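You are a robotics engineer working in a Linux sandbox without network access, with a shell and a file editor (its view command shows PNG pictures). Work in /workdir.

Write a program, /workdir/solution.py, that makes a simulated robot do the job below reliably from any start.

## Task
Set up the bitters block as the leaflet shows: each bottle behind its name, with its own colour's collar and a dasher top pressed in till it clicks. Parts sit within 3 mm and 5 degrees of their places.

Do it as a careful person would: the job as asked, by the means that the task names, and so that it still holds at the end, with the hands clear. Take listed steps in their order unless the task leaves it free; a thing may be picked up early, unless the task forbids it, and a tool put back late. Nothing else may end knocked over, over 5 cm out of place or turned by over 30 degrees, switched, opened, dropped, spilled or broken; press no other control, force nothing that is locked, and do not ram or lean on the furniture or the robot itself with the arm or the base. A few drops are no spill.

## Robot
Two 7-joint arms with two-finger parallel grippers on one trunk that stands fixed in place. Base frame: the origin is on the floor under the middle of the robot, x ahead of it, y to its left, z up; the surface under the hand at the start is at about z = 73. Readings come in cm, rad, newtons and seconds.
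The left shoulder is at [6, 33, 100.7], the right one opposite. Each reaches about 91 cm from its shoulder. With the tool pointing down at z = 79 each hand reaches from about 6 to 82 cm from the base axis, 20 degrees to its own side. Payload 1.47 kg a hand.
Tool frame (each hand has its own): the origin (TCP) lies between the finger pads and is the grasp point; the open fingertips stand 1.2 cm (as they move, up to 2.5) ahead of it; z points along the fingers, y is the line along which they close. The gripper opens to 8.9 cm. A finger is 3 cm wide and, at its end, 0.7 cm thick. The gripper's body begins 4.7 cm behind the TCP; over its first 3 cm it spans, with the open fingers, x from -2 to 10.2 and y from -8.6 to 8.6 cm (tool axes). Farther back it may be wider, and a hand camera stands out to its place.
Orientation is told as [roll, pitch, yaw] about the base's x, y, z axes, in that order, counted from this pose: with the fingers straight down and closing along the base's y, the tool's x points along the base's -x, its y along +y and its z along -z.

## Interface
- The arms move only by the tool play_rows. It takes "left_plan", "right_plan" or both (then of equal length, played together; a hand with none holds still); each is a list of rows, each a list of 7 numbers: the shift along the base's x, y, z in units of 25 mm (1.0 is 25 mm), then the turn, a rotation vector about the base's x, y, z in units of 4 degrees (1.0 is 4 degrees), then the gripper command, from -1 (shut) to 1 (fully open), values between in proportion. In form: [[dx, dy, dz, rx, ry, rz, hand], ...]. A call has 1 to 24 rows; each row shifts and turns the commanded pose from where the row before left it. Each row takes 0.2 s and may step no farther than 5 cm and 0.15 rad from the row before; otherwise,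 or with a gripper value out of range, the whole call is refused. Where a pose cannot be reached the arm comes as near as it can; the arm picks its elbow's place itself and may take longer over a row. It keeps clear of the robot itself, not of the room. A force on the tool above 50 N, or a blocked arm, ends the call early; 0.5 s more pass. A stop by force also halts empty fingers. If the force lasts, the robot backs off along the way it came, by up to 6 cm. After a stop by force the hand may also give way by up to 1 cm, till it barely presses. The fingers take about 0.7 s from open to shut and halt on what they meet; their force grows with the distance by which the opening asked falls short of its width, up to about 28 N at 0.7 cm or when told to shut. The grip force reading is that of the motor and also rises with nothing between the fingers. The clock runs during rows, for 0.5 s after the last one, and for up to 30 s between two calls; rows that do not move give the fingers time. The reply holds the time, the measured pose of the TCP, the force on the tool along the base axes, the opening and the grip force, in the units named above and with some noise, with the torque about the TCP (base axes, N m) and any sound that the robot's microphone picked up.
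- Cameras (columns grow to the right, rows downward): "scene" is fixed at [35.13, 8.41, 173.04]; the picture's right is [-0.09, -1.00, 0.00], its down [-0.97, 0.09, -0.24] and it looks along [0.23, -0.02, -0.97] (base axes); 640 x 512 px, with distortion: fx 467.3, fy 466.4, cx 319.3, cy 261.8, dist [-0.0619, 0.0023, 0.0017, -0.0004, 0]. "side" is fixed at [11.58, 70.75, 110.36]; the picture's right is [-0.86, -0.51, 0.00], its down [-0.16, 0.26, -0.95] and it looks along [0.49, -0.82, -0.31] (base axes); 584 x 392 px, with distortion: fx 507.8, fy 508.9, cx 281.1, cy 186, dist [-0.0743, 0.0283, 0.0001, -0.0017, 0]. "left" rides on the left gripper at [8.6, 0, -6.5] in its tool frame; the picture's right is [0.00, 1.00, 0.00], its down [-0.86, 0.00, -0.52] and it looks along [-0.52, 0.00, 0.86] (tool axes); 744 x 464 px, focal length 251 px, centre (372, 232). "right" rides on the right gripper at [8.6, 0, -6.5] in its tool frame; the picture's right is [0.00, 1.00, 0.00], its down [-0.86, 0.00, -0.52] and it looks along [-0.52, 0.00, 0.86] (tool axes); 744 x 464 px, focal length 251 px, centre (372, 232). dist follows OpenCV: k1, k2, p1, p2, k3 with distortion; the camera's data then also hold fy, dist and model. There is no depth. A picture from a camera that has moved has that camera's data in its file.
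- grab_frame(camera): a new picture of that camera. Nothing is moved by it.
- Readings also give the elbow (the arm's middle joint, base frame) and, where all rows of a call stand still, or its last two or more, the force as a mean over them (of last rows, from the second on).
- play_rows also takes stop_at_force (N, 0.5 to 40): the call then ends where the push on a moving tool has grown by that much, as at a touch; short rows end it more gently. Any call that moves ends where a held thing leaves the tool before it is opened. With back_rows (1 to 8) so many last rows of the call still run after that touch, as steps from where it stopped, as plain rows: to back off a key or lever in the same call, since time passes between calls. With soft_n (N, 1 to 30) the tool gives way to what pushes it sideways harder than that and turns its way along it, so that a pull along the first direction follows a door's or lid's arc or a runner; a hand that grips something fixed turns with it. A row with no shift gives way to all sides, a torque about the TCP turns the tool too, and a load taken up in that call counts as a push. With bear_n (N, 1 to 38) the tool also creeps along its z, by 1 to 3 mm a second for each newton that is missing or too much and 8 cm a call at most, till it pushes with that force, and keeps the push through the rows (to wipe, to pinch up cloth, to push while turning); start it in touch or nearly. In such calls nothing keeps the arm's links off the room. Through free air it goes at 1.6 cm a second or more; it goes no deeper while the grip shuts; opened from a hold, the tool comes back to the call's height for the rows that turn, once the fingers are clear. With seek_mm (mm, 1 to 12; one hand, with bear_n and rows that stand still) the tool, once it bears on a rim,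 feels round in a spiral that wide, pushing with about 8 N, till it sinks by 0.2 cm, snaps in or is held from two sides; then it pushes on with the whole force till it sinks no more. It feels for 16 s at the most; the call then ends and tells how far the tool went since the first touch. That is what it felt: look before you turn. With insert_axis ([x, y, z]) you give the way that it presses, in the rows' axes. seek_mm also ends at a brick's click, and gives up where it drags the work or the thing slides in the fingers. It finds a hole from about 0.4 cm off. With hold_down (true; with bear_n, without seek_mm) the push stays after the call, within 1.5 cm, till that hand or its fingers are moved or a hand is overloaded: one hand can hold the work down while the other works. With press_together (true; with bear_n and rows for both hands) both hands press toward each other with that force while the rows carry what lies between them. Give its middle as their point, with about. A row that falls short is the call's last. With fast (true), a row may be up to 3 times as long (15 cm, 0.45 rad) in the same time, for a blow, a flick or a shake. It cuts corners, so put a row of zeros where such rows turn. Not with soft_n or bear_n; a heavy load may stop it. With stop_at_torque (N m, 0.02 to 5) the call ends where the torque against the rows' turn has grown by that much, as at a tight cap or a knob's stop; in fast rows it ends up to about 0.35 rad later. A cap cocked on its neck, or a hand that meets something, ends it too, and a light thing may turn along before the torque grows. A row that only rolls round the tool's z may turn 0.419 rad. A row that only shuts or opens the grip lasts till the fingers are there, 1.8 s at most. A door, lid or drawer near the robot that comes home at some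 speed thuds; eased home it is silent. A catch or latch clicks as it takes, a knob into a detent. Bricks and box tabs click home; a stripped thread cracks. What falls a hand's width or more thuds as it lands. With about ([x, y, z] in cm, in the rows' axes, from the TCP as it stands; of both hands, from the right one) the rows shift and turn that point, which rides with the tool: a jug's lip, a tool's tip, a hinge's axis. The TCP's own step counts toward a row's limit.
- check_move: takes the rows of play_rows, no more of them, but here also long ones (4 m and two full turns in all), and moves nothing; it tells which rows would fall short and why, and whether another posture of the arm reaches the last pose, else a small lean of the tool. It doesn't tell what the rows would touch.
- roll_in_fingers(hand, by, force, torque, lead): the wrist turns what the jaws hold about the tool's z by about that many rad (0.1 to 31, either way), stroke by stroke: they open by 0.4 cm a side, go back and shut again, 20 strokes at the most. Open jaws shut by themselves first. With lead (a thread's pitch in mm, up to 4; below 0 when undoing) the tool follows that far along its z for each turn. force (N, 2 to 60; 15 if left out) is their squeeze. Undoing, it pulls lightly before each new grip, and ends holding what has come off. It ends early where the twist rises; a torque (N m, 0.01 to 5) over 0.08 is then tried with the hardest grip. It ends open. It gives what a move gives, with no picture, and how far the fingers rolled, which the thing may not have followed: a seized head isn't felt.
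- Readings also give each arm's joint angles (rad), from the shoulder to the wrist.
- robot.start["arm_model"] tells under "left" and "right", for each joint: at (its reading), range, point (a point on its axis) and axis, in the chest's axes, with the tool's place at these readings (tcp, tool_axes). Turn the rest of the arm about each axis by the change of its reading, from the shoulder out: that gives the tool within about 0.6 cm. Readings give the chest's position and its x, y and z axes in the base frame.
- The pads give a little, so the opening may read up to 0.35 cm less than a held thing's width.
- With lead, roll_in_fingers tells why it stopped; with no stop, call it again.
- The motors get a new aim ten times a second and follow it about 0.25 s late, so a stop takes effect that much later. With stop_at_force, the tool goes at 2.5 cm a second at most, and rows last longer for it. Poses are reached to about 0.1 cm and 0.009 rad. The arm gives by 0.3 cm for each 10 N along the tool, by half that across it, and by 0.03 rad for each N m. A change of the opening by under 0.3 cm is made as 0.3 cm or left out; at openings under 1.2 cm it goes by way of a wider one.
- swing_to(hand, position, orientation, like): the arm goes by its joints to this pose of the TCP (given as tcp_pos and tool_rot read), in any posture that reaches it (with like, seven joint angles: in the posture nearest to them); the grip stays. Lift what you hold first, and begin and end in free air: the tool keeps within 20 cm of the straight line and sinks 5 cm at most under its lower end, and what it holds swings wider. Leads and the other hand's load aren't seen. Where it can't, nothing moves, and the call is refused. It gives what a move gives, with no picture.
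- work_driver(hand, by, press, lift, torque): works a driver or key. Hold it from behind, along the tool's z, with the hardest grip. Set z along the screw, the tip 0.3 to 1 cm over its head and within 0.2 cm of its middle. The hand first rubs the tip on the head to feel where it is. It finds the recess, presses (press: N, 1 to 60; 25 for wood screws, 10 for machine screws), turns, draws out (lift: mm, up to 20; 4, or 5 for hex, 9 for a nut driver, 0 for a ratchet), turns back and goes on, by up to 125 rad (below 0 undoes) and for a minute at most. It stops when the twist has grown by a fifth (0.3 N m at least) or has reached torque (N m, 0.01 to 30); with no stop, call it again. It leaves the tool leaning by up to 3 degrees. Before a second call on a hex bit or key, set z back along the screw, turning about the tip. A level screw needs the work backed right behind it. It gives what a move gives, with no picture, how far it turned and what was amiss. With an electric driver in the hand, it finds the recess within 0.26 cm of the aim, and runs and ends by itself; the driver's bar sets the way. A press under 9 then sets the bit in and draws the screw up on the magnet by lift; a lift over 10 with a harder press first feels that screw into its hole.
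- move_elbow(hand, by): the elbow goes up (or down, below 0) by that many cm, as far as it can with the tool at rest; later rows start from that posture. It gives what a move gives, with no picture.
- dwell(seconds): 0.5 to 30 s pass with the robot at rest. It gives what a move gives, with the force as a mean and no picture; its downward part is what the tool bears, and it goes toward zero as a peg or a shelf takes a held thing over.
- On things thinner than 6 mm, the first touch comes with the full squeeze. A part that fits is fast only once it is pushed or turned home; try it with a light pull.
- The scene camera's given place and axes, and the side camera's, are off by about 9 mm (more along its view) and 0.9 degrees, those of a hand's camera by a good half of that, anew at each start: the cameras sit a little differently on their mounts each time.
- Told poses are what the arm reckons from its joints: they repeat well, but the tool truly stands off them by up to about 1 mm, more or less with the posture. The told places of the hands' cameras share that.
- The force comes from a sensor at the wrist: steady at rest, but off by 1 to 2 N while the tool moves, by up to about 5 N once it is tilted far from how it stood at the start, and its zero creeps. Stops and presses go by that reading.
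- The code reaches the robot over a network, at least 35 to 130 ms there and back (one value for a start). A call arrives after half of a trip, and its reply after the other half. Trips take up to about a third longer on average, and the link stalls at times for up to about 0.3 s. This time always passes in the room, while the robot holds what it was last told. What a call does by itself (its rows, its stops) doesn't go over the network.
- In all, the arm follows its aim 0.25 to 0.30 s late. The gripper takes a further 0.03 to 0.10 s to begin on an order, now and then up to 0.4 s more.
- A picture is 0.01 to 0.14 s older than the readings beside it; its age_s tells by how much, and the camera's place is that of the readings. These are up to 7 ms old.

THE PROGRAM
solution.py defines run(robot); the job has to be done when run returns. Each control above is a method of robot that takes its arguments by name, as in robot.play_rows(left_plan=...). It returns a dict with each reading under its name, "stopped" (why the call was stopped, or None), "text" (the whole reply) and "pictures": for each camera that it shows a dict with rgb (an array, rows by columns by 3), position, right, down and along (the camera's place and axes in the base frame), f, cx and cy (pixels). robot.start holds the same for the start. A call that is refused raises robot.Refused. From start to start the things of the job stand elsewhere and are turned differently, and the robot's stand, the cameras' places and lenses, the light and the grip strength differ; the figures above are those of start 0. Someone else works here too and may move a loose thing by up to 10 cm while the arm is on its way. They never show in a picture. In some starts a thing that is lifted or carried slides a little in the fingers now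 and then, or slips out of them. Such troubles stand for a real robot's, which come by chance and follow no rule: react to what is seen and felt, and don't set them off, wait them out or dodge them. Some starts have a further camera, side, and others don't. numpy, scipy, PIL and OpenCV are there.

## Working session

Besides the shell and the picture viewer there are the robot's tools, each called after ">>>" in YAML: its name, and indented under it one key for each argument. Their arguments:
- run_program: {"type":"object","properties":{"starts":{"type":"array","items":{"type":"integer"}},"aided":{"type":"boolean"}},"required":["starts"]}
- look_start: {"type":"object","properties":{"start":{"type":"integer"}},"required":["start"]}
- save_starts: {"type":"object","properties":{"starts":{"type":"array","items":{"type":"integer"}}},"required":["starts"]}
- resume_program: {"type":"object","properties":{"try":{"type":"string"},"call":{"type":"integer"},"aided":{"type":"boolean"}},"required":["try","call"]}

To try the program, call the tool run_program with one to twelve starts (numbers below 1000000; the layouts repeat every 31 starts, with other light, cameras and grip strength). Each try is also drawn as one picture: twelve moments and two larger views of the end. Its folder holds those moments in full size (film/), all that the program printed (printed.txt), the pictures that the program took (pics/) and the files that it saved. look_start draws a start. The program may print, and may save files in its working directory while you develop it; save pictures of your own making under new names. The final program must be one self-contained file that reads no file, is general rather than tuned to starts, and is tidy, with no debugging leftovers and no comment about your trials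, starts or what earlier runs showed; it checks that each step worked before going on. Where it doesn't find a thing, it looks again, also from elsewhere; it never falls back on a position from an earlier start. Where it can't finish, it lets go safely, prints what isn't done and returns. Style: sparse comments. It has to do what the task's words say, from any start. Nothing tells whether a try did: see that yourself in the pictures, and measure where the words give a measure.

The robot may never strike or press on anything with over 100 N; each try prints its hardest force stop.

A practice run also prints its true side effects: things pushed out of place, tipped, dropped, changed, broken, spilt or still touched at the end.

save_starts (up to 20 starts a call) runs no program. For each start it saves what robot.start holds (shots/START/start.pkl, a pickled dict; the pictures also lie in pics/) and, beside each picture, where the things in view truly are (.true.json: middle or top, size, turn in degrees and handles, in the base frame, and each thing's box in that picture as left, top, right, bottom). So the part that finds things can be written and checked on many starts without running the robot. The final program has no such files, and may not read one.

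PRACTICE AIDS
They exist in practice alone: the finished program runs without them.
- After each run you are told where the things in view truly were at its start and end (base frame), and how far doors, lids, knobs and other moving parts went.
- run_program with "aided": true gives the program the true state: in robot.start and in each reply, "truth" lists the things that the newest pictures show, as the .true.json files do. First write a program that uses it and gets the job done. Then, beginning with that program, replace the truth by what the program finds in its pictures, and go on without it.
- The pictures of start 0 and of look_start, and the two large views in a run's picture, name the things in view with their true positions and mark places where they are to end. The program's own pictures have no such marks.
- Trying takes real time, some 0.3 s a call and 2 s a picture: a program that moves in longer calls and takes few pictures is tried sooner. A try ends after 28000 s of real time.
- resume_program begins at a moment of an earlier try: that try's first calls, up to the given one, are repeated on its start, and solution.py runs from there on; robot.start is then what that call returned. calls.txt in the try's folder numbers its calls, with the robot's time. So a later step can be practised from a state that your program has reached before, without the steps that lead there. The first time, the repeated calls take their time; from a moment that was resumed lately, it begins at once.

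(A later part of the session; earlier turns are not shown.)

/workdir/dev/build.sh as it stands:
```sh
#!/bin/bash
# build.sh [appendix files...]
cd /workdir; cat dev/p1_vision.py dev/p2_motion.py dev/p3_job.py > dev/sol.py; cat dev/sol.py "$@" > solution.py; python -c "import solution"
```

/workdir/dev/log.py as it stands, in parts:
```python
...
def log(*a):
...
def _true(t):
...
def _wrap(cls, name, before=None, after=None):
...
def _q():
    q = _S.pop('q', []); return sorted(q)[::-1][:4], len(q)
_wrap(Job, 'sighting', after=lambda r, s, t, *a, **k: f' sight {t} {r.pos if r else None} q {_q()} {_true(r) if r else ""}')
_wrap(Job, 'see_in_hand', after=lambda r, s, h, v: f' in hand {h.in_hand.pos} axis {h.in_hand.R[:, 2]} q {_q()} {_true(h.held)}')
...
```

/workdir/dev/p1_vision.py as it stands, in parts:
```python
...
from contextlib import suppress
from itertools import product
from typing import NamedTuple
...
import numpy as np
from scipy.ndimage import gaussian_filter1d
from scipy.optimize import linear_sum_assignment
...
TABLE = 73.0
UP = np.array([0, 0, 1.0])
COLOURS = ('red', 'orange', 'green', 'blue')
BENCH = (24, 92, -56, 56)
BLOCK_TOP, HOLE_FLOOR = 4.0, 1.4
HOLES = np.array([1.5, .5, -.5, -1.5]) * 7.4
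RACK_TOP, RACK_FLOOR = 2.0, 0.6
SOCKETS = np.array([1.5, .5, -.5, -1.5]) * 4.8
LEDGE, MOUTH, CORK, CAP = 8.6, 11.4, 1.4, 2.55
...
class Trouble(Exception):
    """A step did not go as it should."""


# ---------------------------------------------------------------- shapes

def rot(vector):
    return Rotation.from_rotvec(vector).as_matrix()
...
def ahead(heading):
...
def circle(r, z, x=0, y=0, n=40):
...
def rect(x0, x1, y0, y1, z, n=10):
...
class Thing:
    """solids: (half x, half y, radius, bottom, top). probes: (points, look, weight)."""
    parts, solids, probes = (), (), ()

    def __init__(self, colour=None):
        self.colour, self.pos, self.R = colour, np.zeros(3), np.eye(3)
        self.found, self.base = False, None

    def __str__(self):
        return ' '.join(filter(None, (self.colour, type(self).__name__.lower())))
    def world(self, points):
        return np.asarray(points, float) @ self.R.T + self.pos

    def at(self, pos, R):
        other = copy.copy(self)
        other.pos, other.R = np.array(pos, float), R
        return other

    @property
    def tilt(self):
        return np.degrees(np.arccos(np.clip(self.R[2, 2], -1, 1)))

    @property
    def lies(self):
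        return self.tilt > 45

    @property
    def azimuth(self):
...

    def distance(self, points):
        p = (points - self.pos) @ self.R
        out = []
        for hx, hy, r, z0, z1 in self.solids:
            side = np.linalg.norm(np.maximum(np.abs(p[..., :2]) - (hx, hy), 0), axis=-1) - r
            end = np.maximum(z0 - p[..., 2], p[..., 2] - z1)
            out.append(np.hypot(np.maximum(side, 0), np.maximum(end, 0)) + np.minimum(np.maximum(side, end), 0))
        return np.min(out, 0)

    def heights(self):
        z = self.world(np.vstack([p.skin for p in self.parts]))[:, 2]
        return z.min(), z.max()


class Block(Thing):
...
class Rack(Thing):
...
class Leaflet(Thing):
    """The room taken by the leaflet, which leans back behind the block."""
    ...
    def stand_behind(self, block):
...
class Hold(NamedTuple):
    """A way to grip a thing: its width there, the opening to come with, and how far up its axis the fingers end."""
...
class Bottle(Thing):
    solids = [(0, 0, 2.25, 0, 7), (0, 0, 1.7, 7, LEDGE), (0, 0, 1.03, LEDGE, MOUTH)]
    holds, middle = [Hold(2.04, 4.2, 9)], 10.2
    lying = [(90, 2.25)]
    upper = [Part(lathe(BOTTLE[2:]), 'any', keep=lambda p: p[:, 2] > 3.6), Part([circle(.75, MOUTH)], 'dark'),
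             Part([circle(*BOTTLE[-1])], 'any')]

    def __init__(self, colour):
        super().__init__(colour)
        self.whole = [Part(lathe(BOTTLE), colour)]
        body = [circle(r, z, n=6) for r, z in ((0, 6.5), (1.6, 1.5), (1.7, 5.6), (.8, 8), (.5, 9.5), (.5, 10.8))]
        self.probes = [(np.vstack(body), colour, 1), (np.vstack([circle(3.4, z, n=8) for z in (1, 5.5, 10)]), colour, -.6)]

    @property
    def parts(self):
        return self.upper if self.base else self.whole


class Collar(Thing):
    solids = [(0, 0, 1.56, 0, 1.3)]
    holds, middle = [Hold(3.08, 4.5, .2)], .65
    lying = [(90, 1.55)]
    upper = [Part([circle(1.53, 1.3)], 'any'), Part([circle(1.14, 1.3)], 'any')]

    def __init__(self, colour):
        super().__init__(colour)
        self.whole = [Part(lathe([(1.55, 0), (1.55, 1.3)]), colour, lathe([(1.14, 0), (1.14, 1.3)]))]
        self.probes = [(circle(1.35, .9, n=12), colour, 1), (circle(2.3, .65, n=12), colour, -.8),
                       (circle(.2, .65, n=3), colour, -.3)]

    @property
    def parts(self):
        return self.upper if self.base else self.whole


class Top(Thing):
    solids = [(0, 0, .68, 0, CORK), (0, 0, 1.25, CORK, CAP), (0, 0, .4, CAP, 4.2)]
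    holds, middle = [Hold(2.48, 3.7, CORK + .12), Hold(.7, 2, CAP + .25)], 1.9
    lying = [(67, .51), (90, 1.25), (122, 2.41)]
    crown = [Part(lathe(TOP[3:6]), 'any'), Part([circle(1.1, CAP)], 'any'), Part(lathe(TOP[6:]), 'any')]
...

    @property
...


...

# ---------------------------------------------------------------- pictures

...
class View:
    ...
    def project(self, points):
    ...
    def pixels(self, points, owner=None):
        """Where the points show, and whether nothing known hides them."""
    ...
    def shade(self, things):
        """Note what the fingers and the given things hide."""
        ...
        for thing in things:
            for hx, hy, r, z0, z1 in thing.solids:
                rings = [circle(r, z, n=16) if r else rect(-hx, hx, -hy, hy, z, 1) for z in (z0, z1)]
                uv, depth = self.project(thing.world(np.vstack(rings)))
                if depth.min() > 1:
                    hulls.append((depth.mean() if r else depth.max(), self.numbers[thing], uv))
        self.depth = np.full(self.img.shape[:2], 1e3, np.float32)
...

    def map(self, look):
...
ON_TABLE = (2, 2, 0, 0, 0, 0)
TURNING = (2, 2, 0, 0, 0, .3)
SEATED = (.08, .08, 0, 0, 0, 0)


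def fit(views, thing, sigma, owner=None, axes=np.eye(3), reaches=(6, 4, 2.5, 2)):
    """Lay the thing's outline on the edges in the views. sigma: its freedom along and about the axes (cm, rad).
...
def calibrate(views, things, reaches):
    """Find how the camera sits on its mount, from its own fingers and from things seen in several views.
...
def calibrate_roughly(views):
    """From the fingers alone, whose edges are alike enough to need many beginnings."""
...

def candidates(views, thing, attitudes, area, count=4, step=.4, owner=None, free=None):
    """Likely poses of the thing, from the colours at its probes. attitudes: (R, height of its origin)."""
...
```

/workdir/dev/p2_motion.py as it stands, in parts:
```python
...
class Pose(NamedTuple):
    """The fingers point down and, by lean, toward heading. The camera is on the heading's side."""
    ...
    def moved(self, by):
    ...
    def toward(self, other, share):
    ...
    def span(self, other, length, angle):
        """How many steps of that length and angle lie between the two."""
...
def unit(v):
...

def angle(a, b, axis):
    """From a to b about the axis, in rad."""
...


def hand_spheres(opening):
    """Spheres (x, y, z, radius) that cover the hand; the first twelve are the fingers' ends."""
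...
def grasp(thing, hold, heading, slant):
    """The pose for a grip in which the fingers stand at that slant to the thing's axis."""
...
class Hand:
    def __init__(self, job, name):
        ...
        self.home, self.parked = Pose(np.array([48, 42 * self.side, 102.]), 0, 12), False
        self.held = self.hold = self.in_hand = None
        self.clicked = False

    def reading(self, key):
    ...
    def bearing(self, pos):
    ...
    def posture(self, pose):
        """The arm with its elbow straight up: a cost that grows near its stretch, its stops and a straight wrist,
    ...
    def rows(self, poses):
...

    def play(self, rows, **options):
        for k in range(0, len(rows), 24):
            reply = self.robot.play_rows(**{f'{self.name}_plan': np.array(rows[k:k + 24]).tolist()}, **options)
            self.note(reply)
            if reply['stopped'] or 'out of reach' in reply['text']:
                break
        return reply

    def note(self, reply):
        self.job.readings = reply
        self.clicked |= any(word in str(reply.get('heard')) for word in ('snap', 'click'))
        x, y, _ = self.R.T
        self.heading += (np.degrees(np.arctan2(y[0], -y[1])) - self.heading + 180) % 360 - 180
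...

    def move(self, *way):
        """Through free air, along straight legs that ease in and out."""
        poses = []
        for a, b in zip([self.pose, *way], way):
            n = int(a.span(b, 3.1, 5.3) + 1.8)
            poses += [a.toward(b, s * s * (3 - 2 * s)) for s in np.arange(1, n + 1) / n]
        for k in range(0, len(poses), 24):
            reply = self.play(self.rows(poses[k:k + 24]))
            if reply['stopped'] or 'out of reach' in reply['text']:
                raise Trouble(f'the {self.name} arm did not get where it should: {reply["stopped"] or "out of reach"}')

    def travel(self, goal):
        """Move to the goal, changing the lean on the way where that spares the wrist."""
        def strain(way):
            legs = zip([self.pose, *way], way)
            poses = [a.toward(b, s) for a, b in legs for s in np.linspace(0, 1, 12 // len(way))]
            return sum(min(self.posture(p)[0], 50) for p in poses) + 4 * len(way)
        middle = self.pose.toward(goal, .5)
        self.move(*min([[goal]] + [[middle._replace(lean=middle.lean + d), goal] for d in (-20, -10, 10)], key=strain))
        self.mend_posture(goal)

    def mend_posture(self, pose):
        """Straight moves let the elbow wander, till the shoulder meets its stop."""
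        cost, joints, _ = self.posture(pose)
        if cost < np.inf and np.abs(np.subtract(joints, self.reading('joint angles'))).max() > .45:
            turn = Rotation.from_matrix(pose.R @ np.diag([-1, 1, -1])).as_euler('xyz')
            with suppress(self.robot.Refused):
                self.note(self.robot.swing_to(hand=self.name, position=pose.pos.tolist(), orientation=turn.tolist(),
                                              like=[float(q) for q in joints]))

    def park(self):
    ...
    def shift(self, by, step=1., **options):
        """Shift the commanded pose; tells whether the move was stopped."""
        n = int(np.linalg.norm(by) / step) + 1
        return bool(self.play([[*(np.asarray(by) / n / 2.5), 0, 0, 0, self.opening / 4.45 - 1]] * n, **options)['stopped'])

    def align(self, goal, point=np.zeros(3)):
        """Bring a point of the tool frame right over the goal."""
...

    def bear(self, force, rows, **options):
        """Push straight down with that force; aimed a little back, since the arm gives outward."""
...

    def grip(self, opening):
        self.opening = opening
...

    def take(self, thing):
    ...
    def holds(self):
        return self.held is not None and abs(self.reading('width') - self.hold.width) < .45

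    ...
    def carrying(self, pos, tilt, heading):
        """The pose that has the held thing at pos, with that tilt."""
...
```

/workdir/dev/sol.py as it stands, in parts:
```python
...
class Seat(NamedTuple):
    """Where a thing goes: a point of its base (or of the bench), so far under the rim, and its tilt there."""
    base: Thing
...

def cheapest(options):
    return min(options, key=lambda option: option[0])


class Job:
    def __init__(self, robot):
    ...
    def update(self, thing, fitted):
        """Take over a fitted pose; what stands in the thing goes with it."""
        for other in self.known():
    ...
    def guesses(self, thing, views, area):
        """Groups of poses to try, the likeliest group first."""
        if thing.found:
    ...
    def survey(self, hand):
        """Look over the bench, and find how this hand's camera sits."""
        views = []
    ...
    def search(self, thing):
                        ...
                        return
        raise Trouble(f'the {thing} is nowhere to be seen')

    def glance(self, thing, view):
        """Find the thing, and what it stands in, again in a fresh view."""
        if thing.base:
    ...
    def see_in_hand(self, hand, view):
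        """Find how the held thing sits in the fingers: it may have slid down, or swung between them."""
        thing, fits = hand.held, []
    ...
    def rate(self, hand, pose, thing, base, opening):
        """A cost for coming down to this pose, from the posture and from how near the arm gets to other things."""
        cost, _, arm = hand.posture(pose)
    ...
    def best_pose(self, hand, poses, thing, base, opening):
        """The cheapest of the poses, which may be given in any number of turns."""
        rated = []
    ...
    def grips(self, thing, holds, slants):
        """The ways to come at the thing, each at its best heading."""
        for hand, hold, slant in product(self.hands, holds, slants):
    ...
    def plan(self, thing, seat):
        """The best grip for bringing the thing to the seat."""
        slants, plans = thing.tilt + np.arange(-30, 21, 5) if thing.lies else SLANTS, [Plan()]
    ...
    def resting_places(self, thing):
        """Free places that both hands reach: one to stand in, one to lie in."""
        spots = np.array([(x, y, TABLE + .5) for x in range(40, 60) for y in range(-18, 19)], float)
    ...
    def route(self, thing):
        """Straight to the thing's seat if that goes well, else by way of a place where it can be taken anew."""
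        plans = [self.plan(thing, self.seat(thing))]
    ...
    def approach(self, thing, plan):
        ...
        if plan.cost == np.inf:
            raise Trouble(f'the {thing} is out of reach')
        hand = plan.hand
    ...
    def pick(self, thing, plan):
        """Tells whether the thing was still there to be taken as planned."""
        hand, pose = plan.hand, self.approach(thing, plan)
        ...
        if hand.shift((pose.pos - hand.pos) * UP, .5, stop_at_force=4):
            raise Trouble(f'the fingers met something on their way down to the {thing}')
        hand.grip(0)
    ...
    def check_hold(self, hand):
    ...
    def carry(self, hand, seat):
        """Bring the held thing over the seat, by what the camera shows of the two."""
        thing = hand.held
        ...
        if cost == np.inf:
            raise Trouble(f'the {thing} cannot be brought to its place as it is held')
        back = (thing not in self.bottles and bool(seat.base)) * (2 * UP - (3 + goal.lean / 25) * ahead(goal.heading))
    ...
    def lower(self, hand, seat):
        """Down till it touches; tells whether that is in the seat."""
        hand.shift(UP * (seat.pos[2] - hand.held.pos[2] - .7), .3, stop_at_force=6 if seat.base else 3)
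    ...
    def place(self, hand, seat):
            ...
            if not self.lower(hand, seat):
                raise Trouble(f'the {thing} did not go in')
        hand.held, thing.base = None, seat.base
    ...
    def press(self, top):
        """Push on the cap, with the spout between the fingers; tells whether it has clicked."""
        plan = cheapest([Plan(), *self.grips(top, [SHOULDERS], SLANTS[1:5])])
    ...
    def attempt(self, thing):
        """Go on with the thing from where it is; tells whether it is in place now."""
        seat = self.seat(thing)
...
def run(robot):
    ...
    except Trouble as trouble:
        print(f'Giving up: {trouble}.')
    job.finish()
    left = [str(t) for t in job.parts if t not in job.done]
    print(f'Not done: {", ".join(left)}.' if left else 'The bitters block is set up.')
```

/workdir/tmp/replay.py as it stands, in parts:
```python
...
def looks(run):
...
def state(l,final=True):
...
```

```bash
cd /workdir && python - <<'EOF'
p='dev/p1_vision.py'; s=open(p).read()
a=s.index('def candidates(')
s=s[:a]+'''def candidates(views, thing, tilt, height, turns, area, count, owner, free=None, step=.4):
    """Likely poses of the thing with that tilt and its origin at that height, from the colours at its probes."""
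    def shown(points, look, least):
        total, number = np.zeros(len(points)), np.zeros(len(points))
        for view in views:
            pixel, seen = view.pixels(points, owner)
            total += (view.map(look)[pixel] * seen).sum(1)
            number += seen.sum(1)
        return total / np.maximum(number, least * points.shape[1])

    points, look, _ = thing.probes[0]
    x, y = np.meshgrid(np.arange(area[0], area[1], step), np.arange(area[2], area[3], step))
    spots = np.c_[x.ravel(), y.ravel(), np.full(x.size, height + turned(0, tilt)[2] @ points[0])]
    spots, hits = spots[shown(spots[:, None], look, 1) > .2], []
    for R in (turned(a, tilt) for a in turns):
        pos, score = spots - R @ points[0], np.ones(len(spots))
        for probes, look, weight in thing.probes:
            if weight > 0:
                score = np.minimum(score, shown(pos[:, None] + probes @ R.T, look, .8 * min(len(views), 2)))
            else:
                score += weight * shown(pos[:, None] + probes @ R.T, look, .7)
            pos, score = pos[score > .22], score[score > .22]
        order = [k for k in np.argsort(-score * (free(pos, R) if free else 1))[:60]]
        hits += [(score[k], thing.at(pos[k], R)) for k in order if not free or free(pos[k], R)]
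    best = []
    for _, hit in sorted(hits, key=lambda h: -h[0]):
        if len(best) < count and all(np.linalg.norm(hit.pos - b.pos) > 1.2 for b in best):
            best.append(hit)
    return best
'''
s=s.replace('''        order = [k for k in np.argsort(-score * (free(pos, R) if free else 1))[:60]]
        hits += [(score[k], thing.at(pos[k], R)) for k in order if not free or free(pos[k], R)]
''','''        score *= free(pos, R) if free and len(pos) else 1
        hits += [(score[k], thing.at(pos[k], R)) for k in np.argsort(-score)[:60] if score[k] > 0]
''')
s=s.replace("SEATED = (.08, .08, 0, 0, 0, 0)\n","SEATED = (.08, .08, 0, 0, 0, 0)\nLOOSE = (2, 2, .6, .12, .12, .3)\n")
s=s.replace("return self.tilt > 45","return self.tilt > 15")
s=s.replace('''    """solids: (half x, half y, radius, bottom, top). probes: (points, look, weight)."""''','''    """solids: (half x, half y, radius, bottom, top). probes: (points, look, weight). lying: (tilt, height).
    lookalike: how much of its outline an empty seat may seem to show."""''')
s=s.replace('''    holds, middle = [Hold(2.04, 4.2, 9)], 10.2
    lying = [(90, 2.25)]''','''    holds, middle = [Hold(2.04, 4.2, 9), Hold(4.5, 5.8, 2.5)], 10.2
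    lying, lookalike = [(90, 2.25), (78, 2.2), (62, 2)], .33''')
s=s.replace("    lying = [(90, 1.55)]","    lying, lookalike = [(90, 1.55), (50, 1.2), (22, .6)], .5")
s=s.replace("    lying = [(67, .51), (90, 1.25), (122, 2.41)]","    lying, lookalike = [(67, .51), (90, 1.25), (122, 2.41)], .48")
s=s.replace('''    def heights(self):
        z = self.world(np.vstack([p.skin for p in self.parts]))[:, 2]
        return z.min(), z.max()
''','''    def corners(self, solids=None):
        """Points round the ends of its solids."""
        return self.world(np.vstack([circle(r, z, n=16) if r else rect(-hx, hx, -hy, hy, z, 1)
                                     for hx, hy, r, *ends in solids or self.solids for z in ends]))
''')
s=s.replace('''            for hx, hy, r, z0, z1 in thing.solids:
                rings = [circle(r, z, n=16) if r else rect(-hx, hx, -hy, hy, z, 1) for z in (z0, z1)]
                uv, depth = self.project(thing.world(np.vstack(rings)))
                if depth.min() > 1:
                    hulls.append((depth.mean() if r else depth.max(), self.numbers[thing], uv))''','''            for solid in thing.solids:
                uv, depth = self.project(thing.corners([solid]))
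                if depth.min() > 1:
                    hulls.append((depth.mean() if solid[2] else depth.max(), self.numbers[thing], uv))''')
s=s.replace("from scipy.ndimage import gaussian_filter1d","from scipy.ndimage import gaussian_filter1d, maximum_filter1d")
open(p,'w').write(s)

p='dev/p2_motion.py'; s=open(p).read()
s=s.replace("self.held = self.hold = self.in_hand = None","self.held = self.plan = self.in_hand = None")
s=s.replace("self.hold.width) < .45","self.plan.hold.width) < .45")
a=s.index('    def play('); b=s.index('    def note(')
s=s[:a]+'''    def play(self, rows, **options):
        """Tells why the arm stopped early, if it did."""
        for k in range(0, len(rows), 24):
            try:
                reply = self.robot.play_rows(**{f'{self.name}_plan': np.array(rows[k:k + 24]).tolist()}, **options)
            except self.robot.Refused as refusal:
                raise Trouble(f'the {self.name} arm refused a move: {refusal}')
            self.note(reply)
            if reply['stopped'] or 'out of reach' in reply['text']:
                return reply['stopped'] or 'out of reach'

'''+s[b:]
a=s.index('    def move('); b=s.index('    def mend_posture(')
s=s[:a]+'''    def move(self, *way):
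        """Through free air, easing in and out, and slower with a load."""
        way = [self.pose, *way]
        spans = np.cumsum([0] + [a.span(b, 1.6 if self.held else 3.1, 5.3) + 1e-6 for a, b in zip(way, way[1:])])
        share = np.linspace(0, 1, int(spans[-1] + 2.8))[1:]
        columns = np.transpose([(*p.pos, p.heading, p.lean) for p in way])
        table = np.transpose([np.interp(share ** 2 * (3 - 2 * share) * spans[-1], spans, c) for c in columns])
        for k in range(0, len(table), 24):
            stopped = self.play(self.rows([Pose(row[:3], *row[3:]) for row in table[k:k + 24]]))
            if self.held:
                self.check_hold()
            if stopped:
                raise Trouble(f'the {self.name} arm did not get where it should ({stopped})')

    def ways(self, goal, vias, count):
        """Ways to the goal over one of the points, some with a change of lean that spares the wrist, and their costs."""
        for via, lean in product(vias, (0, -20, -10, 10)):
            before, after = (np.linalg.norm((via - pos)[:2]) + 1 for pos in (self.pos, goal.pos))
            middle = self.pose.toward(goal, before / (before + after))
            middle = Pose(np.r_[via[:2], middle.pos[2]], middle.heading, middle.lean + lean)
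            way = [a.toward(b, s) for a, b in ((self.pose, middle), (middle, goal)) for s in np.linspace(0, 1, count)]
            yield 12 * np.mean([min(self.posture(p)[0], 50) for p in way]) + 4 * bool(lean) + (before + after) / 8, way

    def travel(self, goal):
        self.move(*cheapest(self.ways(goal, [(self.pos + goal.pos) / 2], 7))[1])
        self.mend_posture(goal)

'''+s[b:]
s=s.replace("return bool(self.play([[*(np.asarray(by) / n / 2.5), 0, 0, 0, self.opening / 4.45 - 1]] * n, **options)['stopped'])","return bool(self.play([[*(by / n / 2.5), 0, 0, 0, self.opening / 4.45 - 1]] * n, **options))")
a=s.index('    def bear('); b=s.index('    def grip(')
s=s[:a]+'''    def bear(self, force, axis=-UP, **options):
        self.play([[0] * 6 + [self.opening / 4.45 - 1]] * 8, bear_n=force, insert_axis=axis.tolist(), **options)

'''+s[b:]
s=s.replace('''    @property
    def slant(self):''','''    def check_hold(self):
        if not self.holds():
            raise Trouble(f'the {self.held} is not in the fingers')

    @property
    def slant(self):''')
s=s.replace('''def angle(a, b, axis):''','''def cheapest(options):
    return min(options, key=lambda option: option[0])


def angle(a, b, axis):''')
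open(p,'w').write(s)
EOF
cat > dev/p3_job.py <<'EOF'


# ---------------------------------------------------------------- the job

SURE, PLAIN = .38, .15
SURVEY = [((50, 24, 101), -110, 15), ((54, 12, 100), -35, 25), ((54, 0, 95), -80, 25), ((54, 2, 95), 40, 18),
          ((60, 25, 98), 20, 25)]
SLANTS = (14, 20, 26, 32, 38, 44, 50)
SHOULDERS = Hold(1.4, 3.7, CAP)


class Seat(NamedTuple):
    """Where a thing goes: a point of its base (or of the bench), so far under the rim, and its tilt there."""
    base: Thing
    point: tuple
    depth: float = 0
    tilt: float = 0

    @property
    def pos(self):
        return self.base.world(self.point) if self.base else np.array(self.point)

    def headings(self, slant):
        return np.add((-15, 0, 15), 180 * (slant < 0)) if self.tilt else range(-180, 180, 15)

    def holding(self, thing):
        """A copy of the thing, standing in this seat."""
        other = thing.at(self.pos, np.eye(3))
        other.base = self.base
        return other


class Plan(NamedTuple):
    cost: float = np.inf
    hand: Hand = None
    hold: Hold = None
    heading: float = 0
    slant: float = 0
    seat: Seat = None


def around(thing):
    """As far as the thing may have been moved."""
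    return np.add(thing.pos[[0, 0, 1, 1]], (-16, 16, -16, 16))


class Job:
    def __init__(self, robot):
        self.robot, self.readings = robot, robot.start
        self.hands = [Hand(self, 'left'), Hand(self, 'right')]
        self.block, self.rack, self.leaflet = Block(), Rack(), Leaflet()
        self.bottles, self.collars, self.tops = ([kind(c) for c in COLOURS] for kind in (Bottle, Collar, Top))
        self.parts = self.bottles + self.collars + self.tops
        self.done, self.setbacks, self.mistakes = set(), [], []

    def known(self):
        return [t for t in (self.block, self.rack, *self.parts) if t.found]

    def resting(self):
        return [t for t in self.known() if all(t is not h.held for h in self.hands)]

    def obstacles(self, *but):
        return [t for t in (*self.resting(), self.leaflet) if t not in but]

    def ceiling(self):
        return max([TABLE + MOUTH] + [t.corners()[:, 2].max() for t in self.resting()])

    def seat(self, thing):
        bottle = self.bottles[COLOURS.index(thing.colour)]
        if thing is bottle:
            return Seat(self.block, (0, self.block.holes[thing.colour], HOLE_FLOOR), BLOCK_TOP - HOLE_FLOOR)
        depth = CORK if thing in self.tops else MOUTH - LEDGE
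        return Seat(bottle, (0, 0, MOUTH - depth), depth)

    def is_seated(self, thing):
        seat = thing.found and thing.base and self.seat(thing)
        return bool(seat) and thing.base is seat.base and np.linalg.norm(thing.pos - seat.pos) < 1

    def is_free(self, pos, R, thing, base=None):
        """Whether the thing has room at these places."""
        core = pos[..., None, :] + np.outer((.2, .6, 1), R[:, 2] * thing.middle)
        return np.min([t.distance(core) for t in self.obstacles(thing, base)], (0, -1)) > .3

    def free_seats(self, thing):
        """The empty seats that would take the thing."""
        seats = [Seat(self.rack, (0, y, RACK_FLOOR), RACK_TOP - RACK_FLOOR) for y in SOCKETS if thing in self.tops]
        seats.sort(key=lambda s: -s.pos[1])
        if self.block.found and (thing in self.bottles or all(map(self.is_seated, self.bottles))):
            seats += [self.seat(t) for t in self.parts if type(t) is type(thing)]
        others = [t for t in self.resting() if type(t) is type(thing) and t is not thing]
        return [s for s in seats if s.base.found and all(np.linalg.norm(t.pos - s.pos) > 1.5 for t in others)]

    # ------------------------------------------------------------ finding

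    def guesses(self, thing, views, area, thorough):
        """Groups of poses to try, the likeliest group first."""
        if thing.found:
            yield [self.seat(thing).holding(thing) if self.is_seated(thing) else thing]
        if thing not in self.parts:
            turns, step = (range(-60, 61, 3), .4) if thing is self.block else (range(-90, 90, 5), .8)
            central = sorted(views, key=lambda v: abs(v.tool_pos[1]))[:3]
            yield candidates(central, thing, 0, TABLE, turns, area, 3, thing, step=step)
            return
        yield from ([seat.holding(thing)] for seat in self.free_seats(thing))
        loose = Seat(None, (0, 0, 0)).holding(thing)

        def likely(tilt, height):
            return candidates(views, loose, tilt, height, range(0, 360, 15) if tilt else [0], area, 4, thing,
                              lambda pos, R: self.is_free(pos, R, thing))
        for level in TABLE + np.array([0, 1.7, BLOCK_TOP] if thorough else [0]):
            if thing not in self.tops:
                yield likely(0, level)
            if thorough:
                yield [guess for tilt, height in thing.lying for guess in likely(tilt, level + height)]

    def fits(self, thing, guess, views):
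        """The guess fitted to the views, as it stands and also free to tilt, and how sure each is (above 0 will do)."""
        if guess.base and guess.base is not self.rack:
            freedoms = [(SEATED, thing.lookalike)]
        elif thing in self.parts:
            freedoms = [(TURNING if guess.lies else ON_TABLE, SURE), (LOOSE, SURE + .12)]
        else:
            freedoms = [(TURNING, SURE)]
        for sigma, needed in freedoms:
            fitted, quality = fit(views, guess, sigma, thing)
            if thing in self.parts and not self.is_free(fitted.pos, fitted.R, thing, guess.base or thing):
                continue
            if fitted.corners()[:, 2].min() > TABLE - .6:
                doubts = sum(t is thing and np.linalg.norm(fitted.pos - pos) < 1.5 for t, pos in self.mistakes)
                yield quality - needed - .1 * doubts * (not thing.found), fitted

    def sighting(self, thing, views, area=BENCH, thorough=True):
        """How sure the views make of the thing's likeliest pose, and a copy of it at that pose."""
        best = (-1, None)
        for k, guesses in enumerate(self.guesses(thing, views, area, thorough)):
            best = max([best, *(f for guess in guesses for f in self.fits(thing, guess, views))], key=lambda f: f[0])
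            if best[0] > (0 if k == 0 and thing.found else PLAIN):
                break
        return best

    def update(self, thing, fitted):
        """Take over a fitted pose; what stands in the thing goes with it."""
        for other in self.known():
            if other.base is thing:
                self.update(other, other.at(fitted.world((other.pos - thing.pos) @ thing.R), other.R))
        thing.pos, thing.R, thing.base, thing.found = fitted.pos, fitted.R, fitted.base, True

    def adopt(self, thing, fitted, views):
        self.update(thing, fitted)
        for view in views:
            view.shade(self.known())
        if thing is self.block and len(thing.holes) < 4:
            self.name_holes(views)
            self.leaflet.stand_behind(thing)

    def locate(self, thing, views, area=BENCH, thorough=True):
        sureness, fitted = self.sighting(thing, views, area, thorough)
        if sureness > 0:
            self.adopt(thing, fitted, views)
        return sureness > 0

    def name_holes(self, views):
        def shown(colour, y):
            strip = self.block.world([(-3.3, y + d, BLOCK_TOP) for d in np.linspace(-1.5, 1.5, 7)])
            return sum((v.map(colour)[pixel] * seen).sum() for v in views for pixel, seen in [v.pixels(strip, self.block)])
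        order = linear_sum_assignment([[shown(c, y) for c in COLOURS] for y in HOLES], maximize=True)[1]
        self.block.name_holes([COLOURS[k] for k in order])

    def survey(self, hand):
        """Look over the bench, and find how this hand's camera sits."""
        self.make_way(hand)
        views = []
        for pos, heading, lean in SURVEY:
            with suppress(Trouble):
                hand.travel(Pose(np.multiply(pos, (1., hand.side, 1)), heading * hand.side, lean))
            views.append(hand.look())
        views.append(hand.view(self.robot.start['pictures'][hand.name]))
        marks = (self.block, self.rack, *self.bottles, *self.collars)
        calibrate_roughly(views)
        for view in views:
            view.shade(self.known())
        seen = [s for sureness, s in (self.sighting(t, views, thorough=False) for t in marks) if sureness > -.05]
        for view in views:
            view.shade(seen)
        calibrate(views, seen, (6, 4, 3, 2, 2))
        for view in views:
            view.shade(self.known())
        for thing in (*marks, *self.tops):
            self.locate(thing, views, thorough=False)

    def lookouts(self, thing):
        """Hands and poses for a search: round where the thing was last, then all over the bench."""
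        last = thing.pos[:2] if thing.pos.any() else np.array([55., 0])
        spots = sorted(product((40, 56, 72), (-42, -21, 0, 21, 42)), key=lambda s: np.linalg.norm(s - last))
        free = sorted((h for h in self.hands if not h.held), key=lambda h: h.parked * 15 - h.side * last[1])
        for hand in free:
            for spot, turn in zip([last, last, *spots], cycle((-40, 40))):
                heading = hand.bearing(np.r_[spot, 0]) + turn
                pose = Pose(np.r_[spot, max(self.ceiling() + 5, 93)] - 5 * ahead(heading), heading, 22)
                if (spot is last or spot[1] * hand.side >= 0) and self.rate(hand, pose, None, None, 6) < 12:
                    yield hand, pose

    def search(self, thing):
        thing.found, views, best = False, [], (0, None)
        for hand, pose in self.lookouts(thing):
            self.make_way(hand)
            hand.opening = 8.9
            hand.travel(pose)
            views.append(hand.look())
            self.notice_changes(views[-1])
            if len(views) > 1:
                best = max(best, self.sighting(thing, views[-3:]), key=lambda f: f[0])
            if best[0] > PLAIN - .02 * max(len(views) - 3, 0):
                if best[1]:
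                    return self.adopt(thing, best[1], views[-3:])
        self.mistakes.clear()
        raise Lost(f'the {thing} is nowhere to be seen')

    def notice_changes(self, view):
        """Tells whether a loose thing in plain view has been moved."""
        changed = False
        for thing in self.resting():
            near = np.linalg.norm(thing.pos - view.pos) < 34
            if near and not thing.base and view.pixels(thing.corners(), thing)[1].mean() > .8:
                sureness, fitted = self.sighting(thing, [view], around(thing))
                if sureness > PLAIN and fitted.moved_from(thing):
                    self.adopt(thing, fitted, [view])
                    changed = True
        return changed

    def has_moved(self, thing, view):
        """Find the thing, and what it stands in, again in a fresh view."""
        before, chain = copy.copy(thing), [thing]
        while chain[0].base:
            chain.insert(0, chain[0].base)
        missed = [t for t in chain if not self.locate(t, [view], around(t))]
        if thing in missed:
            self.mistakes.append((missed[0], missed[0].pos))
            missed[0].found = False
            raise Trouble(f'the {missed[0]} is no longer where it was')
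        return thing.moved_from(before)

    def see_in_hand(self, hand, view):
        """Find how the held thing sits in the fingers: it may have slid down, or swung between them."""
        thing, fits = hand.held, []
        pivot = thing.world([0, 0, hand.plan.hold.lowest + .8])
        for swing, freedom, doubt in ((0, .01, 0), (0, .08, .12), (.15, .08, .15), (-.15, .08, .15)):
            R = rot(hand.R[:, 1] * swing)
            for slide in (0, .35, .7):
                start = thing.at(pivot + R @ (thing.pos - pivot) - UP * slide, R @ thing.R)
                fitted, quality = fit([view], start, (.3, .08, .3, .015, freedom, 0), thing, hand.R)
                fits.append((doubt + slide / 15 - quality, fitted))
        doubt, fitted = cheapest(fits)
        if doubt < -.2:
            thing.pos, thing.R = fitted.pos, fitted.R
            hand.take(thing)

    # ------------------------------------------------------------ planning

    def rate(self, hand, pose, thing, base, opening):
        """A cost for coming down to this pose, from the posture and from how near the arm gets to other things."""
        cost, _, arm = hand.posture(pose)
        if arm is None or pose.pos[1] * hand.side < -27:
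            return np.inf
        spheres = hand_spheres(opening)
        points = np.vstack([pose.pos + spheres[:, :3] @ pose.R.T, arm[:, :3]])
        radii = np.r_[spheres[:, 3], arm[:, 3]]
        gaps = [(points[:, 2] - radii - TABLE + 1)[12:]]
        gaps += [(t.distance(points) - radii)[12 * (t is base):] for t in self.obstacles(thing)]
        gap = np.concatenate(gaps).min()
        cost += hand.posture(pose.level(max(pose.pos[2], 93)))[0]
        cost += sum(12 * np.exp(-pose.span(other, 1.5, 20) ** 2) for other in self.setbacks)
        return cost + (max(1.2 - gap, 0) / .4) ** 2 if gap > -.2 else np.inf

    def best_pose(self, hand, poses, thing, base, opening):
        """The cheapest of the poses, which may be given in any number of turns."""
        rated = []
        for pose in poses:
            off = (pose.heading - hand.bearing(pose.pos) + 180) % 360 - 180
            pose = pose._replace(heading=hand.bearing(pose.pos) + off)
            rated.append((self.rate(hand, pose, thing, base, opening) + (off / 120) ** 2, pose))
        return cheapest(rated)

    def grips(self, thing, holds, slants):
        """The ways to come at the thing, each at its best heading."""
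        options = [(range(-135, 136, 15), slant) for slant in slants]
        if thing.lies:
            options = [([thing.azimuth + turn], lean + side * thing.tilt)
                       for turn, side in ((0, 1), (180, -1)) for lean in range(-30, 46, 5)]
        for hand, hold, (headings, slant) in product(self.hands, holds, options):
            if abs(slant) > 12:
                poses = [grasp(thing, hold, h, slant) for h in headings]
                cost, pose = self.best_pose(hand, poses, thing, thing.base, hold.opening)
                if cost < 40:
                    strain = (pose.lean / 25 if thing.lies else (slant - 24) / 15) ** 2
                    yield Plan(cost + strain + .5 * hand.parked, hand, hold, pose.heading, slant)

    def plan(self, thing, seat):
        """The best grip for bringing the thing to the seat."""
        plans = [Plan()]
        for plan in self.grips(thing, thing.holds if seat.tilt else thing.holds[:1], SLANTS):
            if plan.slant > 0 or not seat.base:
                poses = [grasp(thing.at(seat.pos, turned(h, np.sign(plan.slant) * seat.tilt)), plan.hold, h, plan.slant)
                         for h in seat.headings(plan.slant)]
                cost = self.best_pose(plan.hand, poses, thing, seat.base, plan.hold.opening)[0]
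                plans.append(plan._replace(cost=plan.cost + cost, seat=seat))
        return cheapest(plans)

    def resting_places(self, thing):
        """Free places that both hands reach: one to stand in, one to lie in."""
        spots = np.array([(x, y, TABLE + .5) for x in range(40, 60) for y in range(-18, 19)], float)
        room = np.min([t.distance(spots) for t in self.obstacles(thing)], 0)
        x, y, _ = spots[np.argmax(np.minimum(room, 8) - .1 * np.linalg.norm(spots[:, :2] - (52, 0), axis=1))]
        tilt, height = thing.lying[0]
        standing = [Seat(None, (x, y, TABLE))]
        if thing in self.tops:
            standing = sorted((s for s in self.free_seats(thing) if s.base is self.rack), key=lambda s: abs(s.pos[1]))[:1]
        return standing + [Seat(None, (x - thing.middle / 2, y, TABLE + height), 0, tilt)]

    def route(self, thing):
        """Straight to the thing's seat if that goes well, else by way of a place where it can be taken anew."""
        plans = [self.plan(thing, self.seat(thing))]
        for rest in self.resting_places(thing):
            worthwhile = thing.lies or not rest.tilt and np.linalg.norm(rest.pos - thing.pos) > 6
            if worthwhile and cheapest(plans).cost > 14:
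                plan = self.plan(thing, rest)
                plans.append(plan._replace(cost=plan.cost + 10))
        return cheapest(plans)

    def clear_height(self, hand, pose):
        """The least height at which the hand and its load, in this pose, are well over everything."""
        load = hand.in_hand.corners()[::2]
        spheres = np.vstack([hand_spheres(hand.plan.hold.width), np.c_[load, np.zeros(len(load))]])
        levels = np.arange(TABLE, TABLE + 31, .75)
        points = pose.level(0).pos + spheres[:, :3] @ pose.R.T + levels[:, None, None] * UP
        near = [t for t in self.obstacles() if t.distance(points[0]).min() < 12 or t is self.leaflet]
        gaps = np.min([points[..., 2] - TABLE - 2] + [t.distance(points) for t in near], 0) - spheres[:, 3]
        return levels[(gaps < 1.2).any(1)].max(initial=TABLE) + .75

    def low_way(self, hand, goal):
        """A way to the goal that has the load no higher than need be."""
        options = []
        vias = [(hand.pos + goal.pos) / 2] + [goal.pos + self.block.R[:, 0] * d for d in (-9, 8)]
        for cost, way in sorted(hand.ways(goal, vias, 12), key=lambda w: w[0])[:5]:
            z = maximum_filter1d([self.clear_height(hand, p) for p in way], 3)
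            z[0], z[-1] = max(z[0], hand.pos[2]), max(z[-1], goal.pos[2])
            z = np.minimum(np.maximum.accumulate(z), np.maximum.accumulate(z[::-1])[::-1])
            way = [p.level(height) for p, height in zip(way, z)]
            options.append((cost + z.mean() + 50 * any(hand.posture(p)[0] == np.inf for p in way), way + [goal]))
        return cheapest(options)[1]

    # ------------------------------------------------------------ handling

    def make_way(self, hand):
        for other in self.hands:
            if other is not hand and not other.parked:
                self.rise(other)
                other.park()
        hand.parked = False

    def rise(self, hand):
        """Straight up, till the fingers and their load are over everything."""
        height = self.ceiling() + 1.5 + max(3, np.linalg.norm(hand.in_hand.pos) if hand.held else 0)
        if hand.pos[2] < height - .5:
            hand.move(hand.pose.level(height))

    def approach(self, thing, plan):
        """Come right over the thing, looking twice. Returns the pose for the grip, or None if things have changed."""
        if plan.cost == np.inf:
            raise Lost(f'the {thing} is out of reach')
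        hand = plan.hand
        self.make_way(hand)
        hand.opening = plan.hold.opening
        pose = grasp(thing, plan.hold, plan.heading, plan.slant)
        self.setbacks.append(pose)
        for go, height in ((hand.travel, max(self.ceiling() + 5, pose.pos[2] + 6)), (hand.move, pose.pos[2] + 3.5)):
            go(pose.level(height))
            view = hand.look()
            if self.has_moved(thing, view) | self.notice_changes(view):
                return self.rise(hand)
            pose = grasp(thing, plan.hold, plan.heading, plan.slant)
        if thing.lies:
            hand.move(pose.level(hand.pos[2]))
        hand.align(pose.pos)
        return pose

    def pick(self, thing, plan):
        """Tells whether the thing was still there to be taken as planned."""
        hand, pose = plan.hand, self.approach(thing, plan)
        if not pose:
            self.setbacks.pop()
            return False
        hand.shift((pose.pos - hand.pos) * UP, .5, stop_at_force=4)
        if hand.pos[2] > pose.pos[2] + .8:
            raise Trouble(f'the fingers met something on their way down to the {thing}')
        hand.grip(0)
        middle = thing.world([0, 0, plan.hold.lowest])
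        thing.pos, thing.base = thing.pos - hand.R[:, 1] * ((middle - hand.pos) @ hand.R[:, 1]), None
        hand.plan, hand.clicked = plan, False
        hand.take(thing)
        hand.check_hold()
        self.setbacks.pop()
        return True

    def carry(self, hand, seat):
        """Bring the held thing over the seat, by what the camera shows of the two."""
        thing = hand.held
        self.make_way(hand)
        for _ in range(4):
            poses = [hand.carrying(seat.pos, seat.tilt, h) for h in seat.headings(hand.slant)]
            cost, goal = self.best_pose(hand, poses, thing, seat.base, hand.plan.hold.opening)
            if cost == np.inf:
                raise Trouble(f'the {thing} cannot be brought to its place as it is held')
            back = (seat.base in (self.rack, *self.bottles)) * (2 * UP - (3 + goal.lean / 25) * ahead(goal.heading))
            hand.move(*self.low_way(hand, goal.moved(UP * (seat.depth + 1.3) + back)))
            view = hand.look()
            self.see_in_hand(hand, view)
            if not seat.base or not self.has_moved(seat.base, view):
                hand.move(hand.carrying(seat.pos + UP * (seat.depth + 1), seat.tilt, goal.heading))
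                hand.align(seat.pos, hand.in_hand.pos)
                return goal
        raise Trouble(f'the {seat.base} does not stay where it is')

    def lower(self, hand, seat):
        """Down till it touches; tells whether that is in the seat."""
        hand.shift(UP * (seat.pos[2] - hand.held.pos[2] - .7), .3, stop_at_force=6 if seat.base else 3)
        hand.check_hold()
        return hand.held.pos[2] - seat.pos[2] < (.7 if hand.held in self.tops else 1)

    def place(self, hand, seat):
        thing, goal = hand.held, self.carry(hand, seat)
        if not self.lower(hand, seat) and seat.base:
            for feel in ({}, {'seek_mm': 4}):
                hand.bear(8, **feel)
                if self.lower(hand, seat):
                    break
            else:
                self.setbacks.append(goal)
                raise Trouble(f'the {thing} did not go in')
        hand.held, thing.base = None, seat.base
        thing.pos, thing.R = seat.pos, turned(thing.azimuth, seat.tilt)
        hand.grip(hand.plan.hold.opening)
        self.rise(hand)
        self.has_moved(thing, hand.look())

    def press(self, top):
        """Push on the cap, with the spout between the fingers; tells whether it has clicked."""
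        plan = cheapest([Plan(), *self.grips(top, [SHOULDERS], SLANTS[1:5])])
        hand, pose = plan.hand, self.approach(top, plan)
        if not pose:
            return False
        hand.grip(SHOULDERS.width)
        if not hand.shift((pose.pos - hand.pos - .95) * UP, .3, stop_at_force=4):
            self.mistakes.append((top, top.pos))
            top.found = False
            raise Trouble(f'the {top} is not on its bottle')
        axis = unit(-UP - .15 * ahead(hand.bearing(hand.pos)))  # the arm gives outward under load
        for force in (16, 27, 38, 46):
            if force < 40:
                hand.bear(force, axis)
            else:
                hand.shift(.7 * axis, .1)
            if any(h.clicked for h in self.hands):
                break
        hand.shift(axis * -max(hand.force[2], 0) / 11, .7)
        hand.grip(SHOULDERS.opening)
        self.rise(hand)
        return any(h.clicked for h in self.hands)

    def recover(self, put_down):
        """Get clear after a trouble. What is still held stays in the hand, unless it is to be put down."""
        for hand in self.hands:
            for rest in self.resting_places(hand.held) if put_down and hand.holds() else ():
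                with suppress(Trouble):
                    if hand.holds() and (rest.tilt or hand.plan.hold is hand.held.holds[0]):
                        self.place(hand, rest)
            with suppress(Trouble):
                if hand.held and not hand.holds():
                    hand.held.found, hand.held = False, None
                    hand.grip(min(max(hand.plan.hold.opening, hand.reading('width') + 1), 8.9))
                if hand.held:
                    hand.shift(3.5 * UP)
                else:
                    self.rise(hand)

    def attempt(self, thing):
        """Go on with the thing from where it is; tells whether it is in place now."""
        seat = self.seat(thing)
        for needed in (self.block, seat.base, thing.base, thing):
            if needed and not needed.found:
                self.search(needed)
        hand = next((h for h in self.hands if h.held), None)
        if hand:
            self.place(hand, hand.plan.seat)
        elif not self.is_seated(thing):
            plan = self.route(thing)
            if self.pick(thing, plan):
                self.place(plan.hand, plan.seat)
        return self.is_seated(thing) and (thing not in self.tops or self.press(thing))

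    def install(self, thing):
        for hand in self.hands:
            hand.clicked = False
        for turn in range(12):
            try:
                if self.attempt(thing):
                    return self.done.add(thing)
            except Trouble as trouble:
                print(f'Trouble: {trouble}.')
                self.recover(put_down=turn % 3 == 2 or isinstance(trouble, Lost))
                if isinstance(trouble, Lost):
                    return

    def work(self):
        for hand in self.hands:
            self.survey(hand)
        for thing in (self.block, self.rack, *self.parts):
            if not thing.found:
                with suppress(Lost if thing is not self.block else ()):
                    self.search(thing)
        for step in (self.bottles, self.collars, self.tops):
            for thing in step * 2:
                if thing not in self.done:
                    self.install(thing)
            if not self.done.issuperset(step):
                raise Trouble('a step is left unfinished')

    def finish(self):
        self.recover(put_down=True)
        for hand in self.hands:
            with suppress(Trouble):
                hand.park()


def run(robot):
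    job = Job(robot)
    try:
        job.work()
    except Trouble as trouble:
        print(f'Giving up: {trouble}.')
    job.finish()
    left = [str(t) for t in job.parts if t not in job.done]
    print(f'Not done: {", ".join(left)}.' if left else 'The bitters block is set up.')
EOF
python - <<'EOF'
p='/workdir/dev/p1_vision.py'; s=open(p).read()
s=s.replace('''    """A step did not go as it should."""
''','''    """A step did not go as it should."""


class Lost(Trouble):
    """A thing cannot be found or reached."""
''')
s=s.replace("from itertools import product","from itertools import cycle, product")
s=s.replace('''    def distance(self, points):''','''    def moved_from(self, other):
        axis = [(0, 0, 0), (0, 0, 4)]
        return np.linalg.norm(self.world(axis) - other.world(axis), axis=1).max() > 1

    def distance(self, points):''')
open(p,'w').write(s)
p='/workdir/dev/log.py'; s=open(p).read()
s=s.replace("""f' sight {t} {r.pos if r else None} q {_q()} {_true(r) if r else ""}')""","""f' sight {t} {r[0]:.2f} {r[1].pos if r[1] else None} {r[1] and r[1].base} q {_q()} {_true(r[1]) if r[1] else ""}')
_wrap(Job, 'low_way', after=lambda r, s, h, g: f' way z {[round(p.pos[2]) for p in r[::3]]} via {r[12].pos[:2]} lean {r[12].lean:.0f}')""")
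open(p,'w').write(s)
EOF
cat > dev/drops.py <<'EOF'


# ---- development: let go of things on purpose, to exercise the recovery
_rng = None
_dropped = set()
_low = Job.low_way
_KINDS = (Bottle, Collar, Top)
def _drop_way(s, hand, goal):
    global _rng
    if _rng is None: _rng = np.random.default_rng(int(abs(s.robot.start['left_tcp_pos'][0] * 1000) + s.robot.start['pictures']['left']['rgb'][::50, ::50].sum()))
    way = _low(s, hand, goal); t = hand.held
    if t not in _dropped and isinstance(t, _KINDS) and _rng.random() < .6:
        _dropped.add(t)
        k = 0 if _rng.random() < .5 else _rng.integers(1, len(way))
        hand.move(*way[:k + 1])
        v = (way[min(k + 2, len(way) - 1)].pos - way[k].pos) if k else UP * 0
        v = unit(v) * (1.2 if k else 0)
        hand.play([[*(v / 2.5), 0, 0, 0, (hand.plan.hold.width + .8) / 4.45 - 1]] * (2 if k else 1))
        log(f'DROP {t} k {k} from {t.pos}')
        hand.grip(0)
        raise Trouble('dropped on purpose')
    return way
Job.low_way = _drop_way
EOF
dev/build.sh dev/log.py; rm -f log.txt looks.pkl; cd tmp; python planall.py 0 4; cat > a.py <<'EOF'
from replay import *
L=looks('014_start5')
for l in L[10:]:
    j,h,v=state(l); j.leaflet.stand_behind(j.block)
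    if not h.held:
        t0=time.time(); c=j.notice_changes(v)
        if c or time.time()-t0>1: print(l['k'],c,time.time()-t0)
EOF
python a.py
```

```text
{'name': 'dasher top', 'centre': [50.3, -1.7, 74.4], 'size': [2.5, 2.5, 4.2], 'yaw': 152.0, 'tilt': 65, 'foot_top_z': [72.4, 76.4], 'box': [219, 167, 239, 194]}
0 [65.4 -1.2] r0/60/26 l0/15/20 r0/60/26 r0/45/20 r1/105/20 r0/15/20 r0/-15/20 r0/-0/26 l0/-90/20 P0/26 l0/-90/20 P0/26 l0/-75/20 P0/26 l0/15/26 P0/26 11s
4 [71.7  9.3] l0/-45/20 l0/-30/20 l0/45/20 l0/0/26 l0/-60/20 l1/-60/20 r0/-15/26 r0/75/20 l0/30/20 P0/26 l0/-105/20 P0/20 l0/-105/20 P0/26 l0/-0/26 P0/26 9s
```

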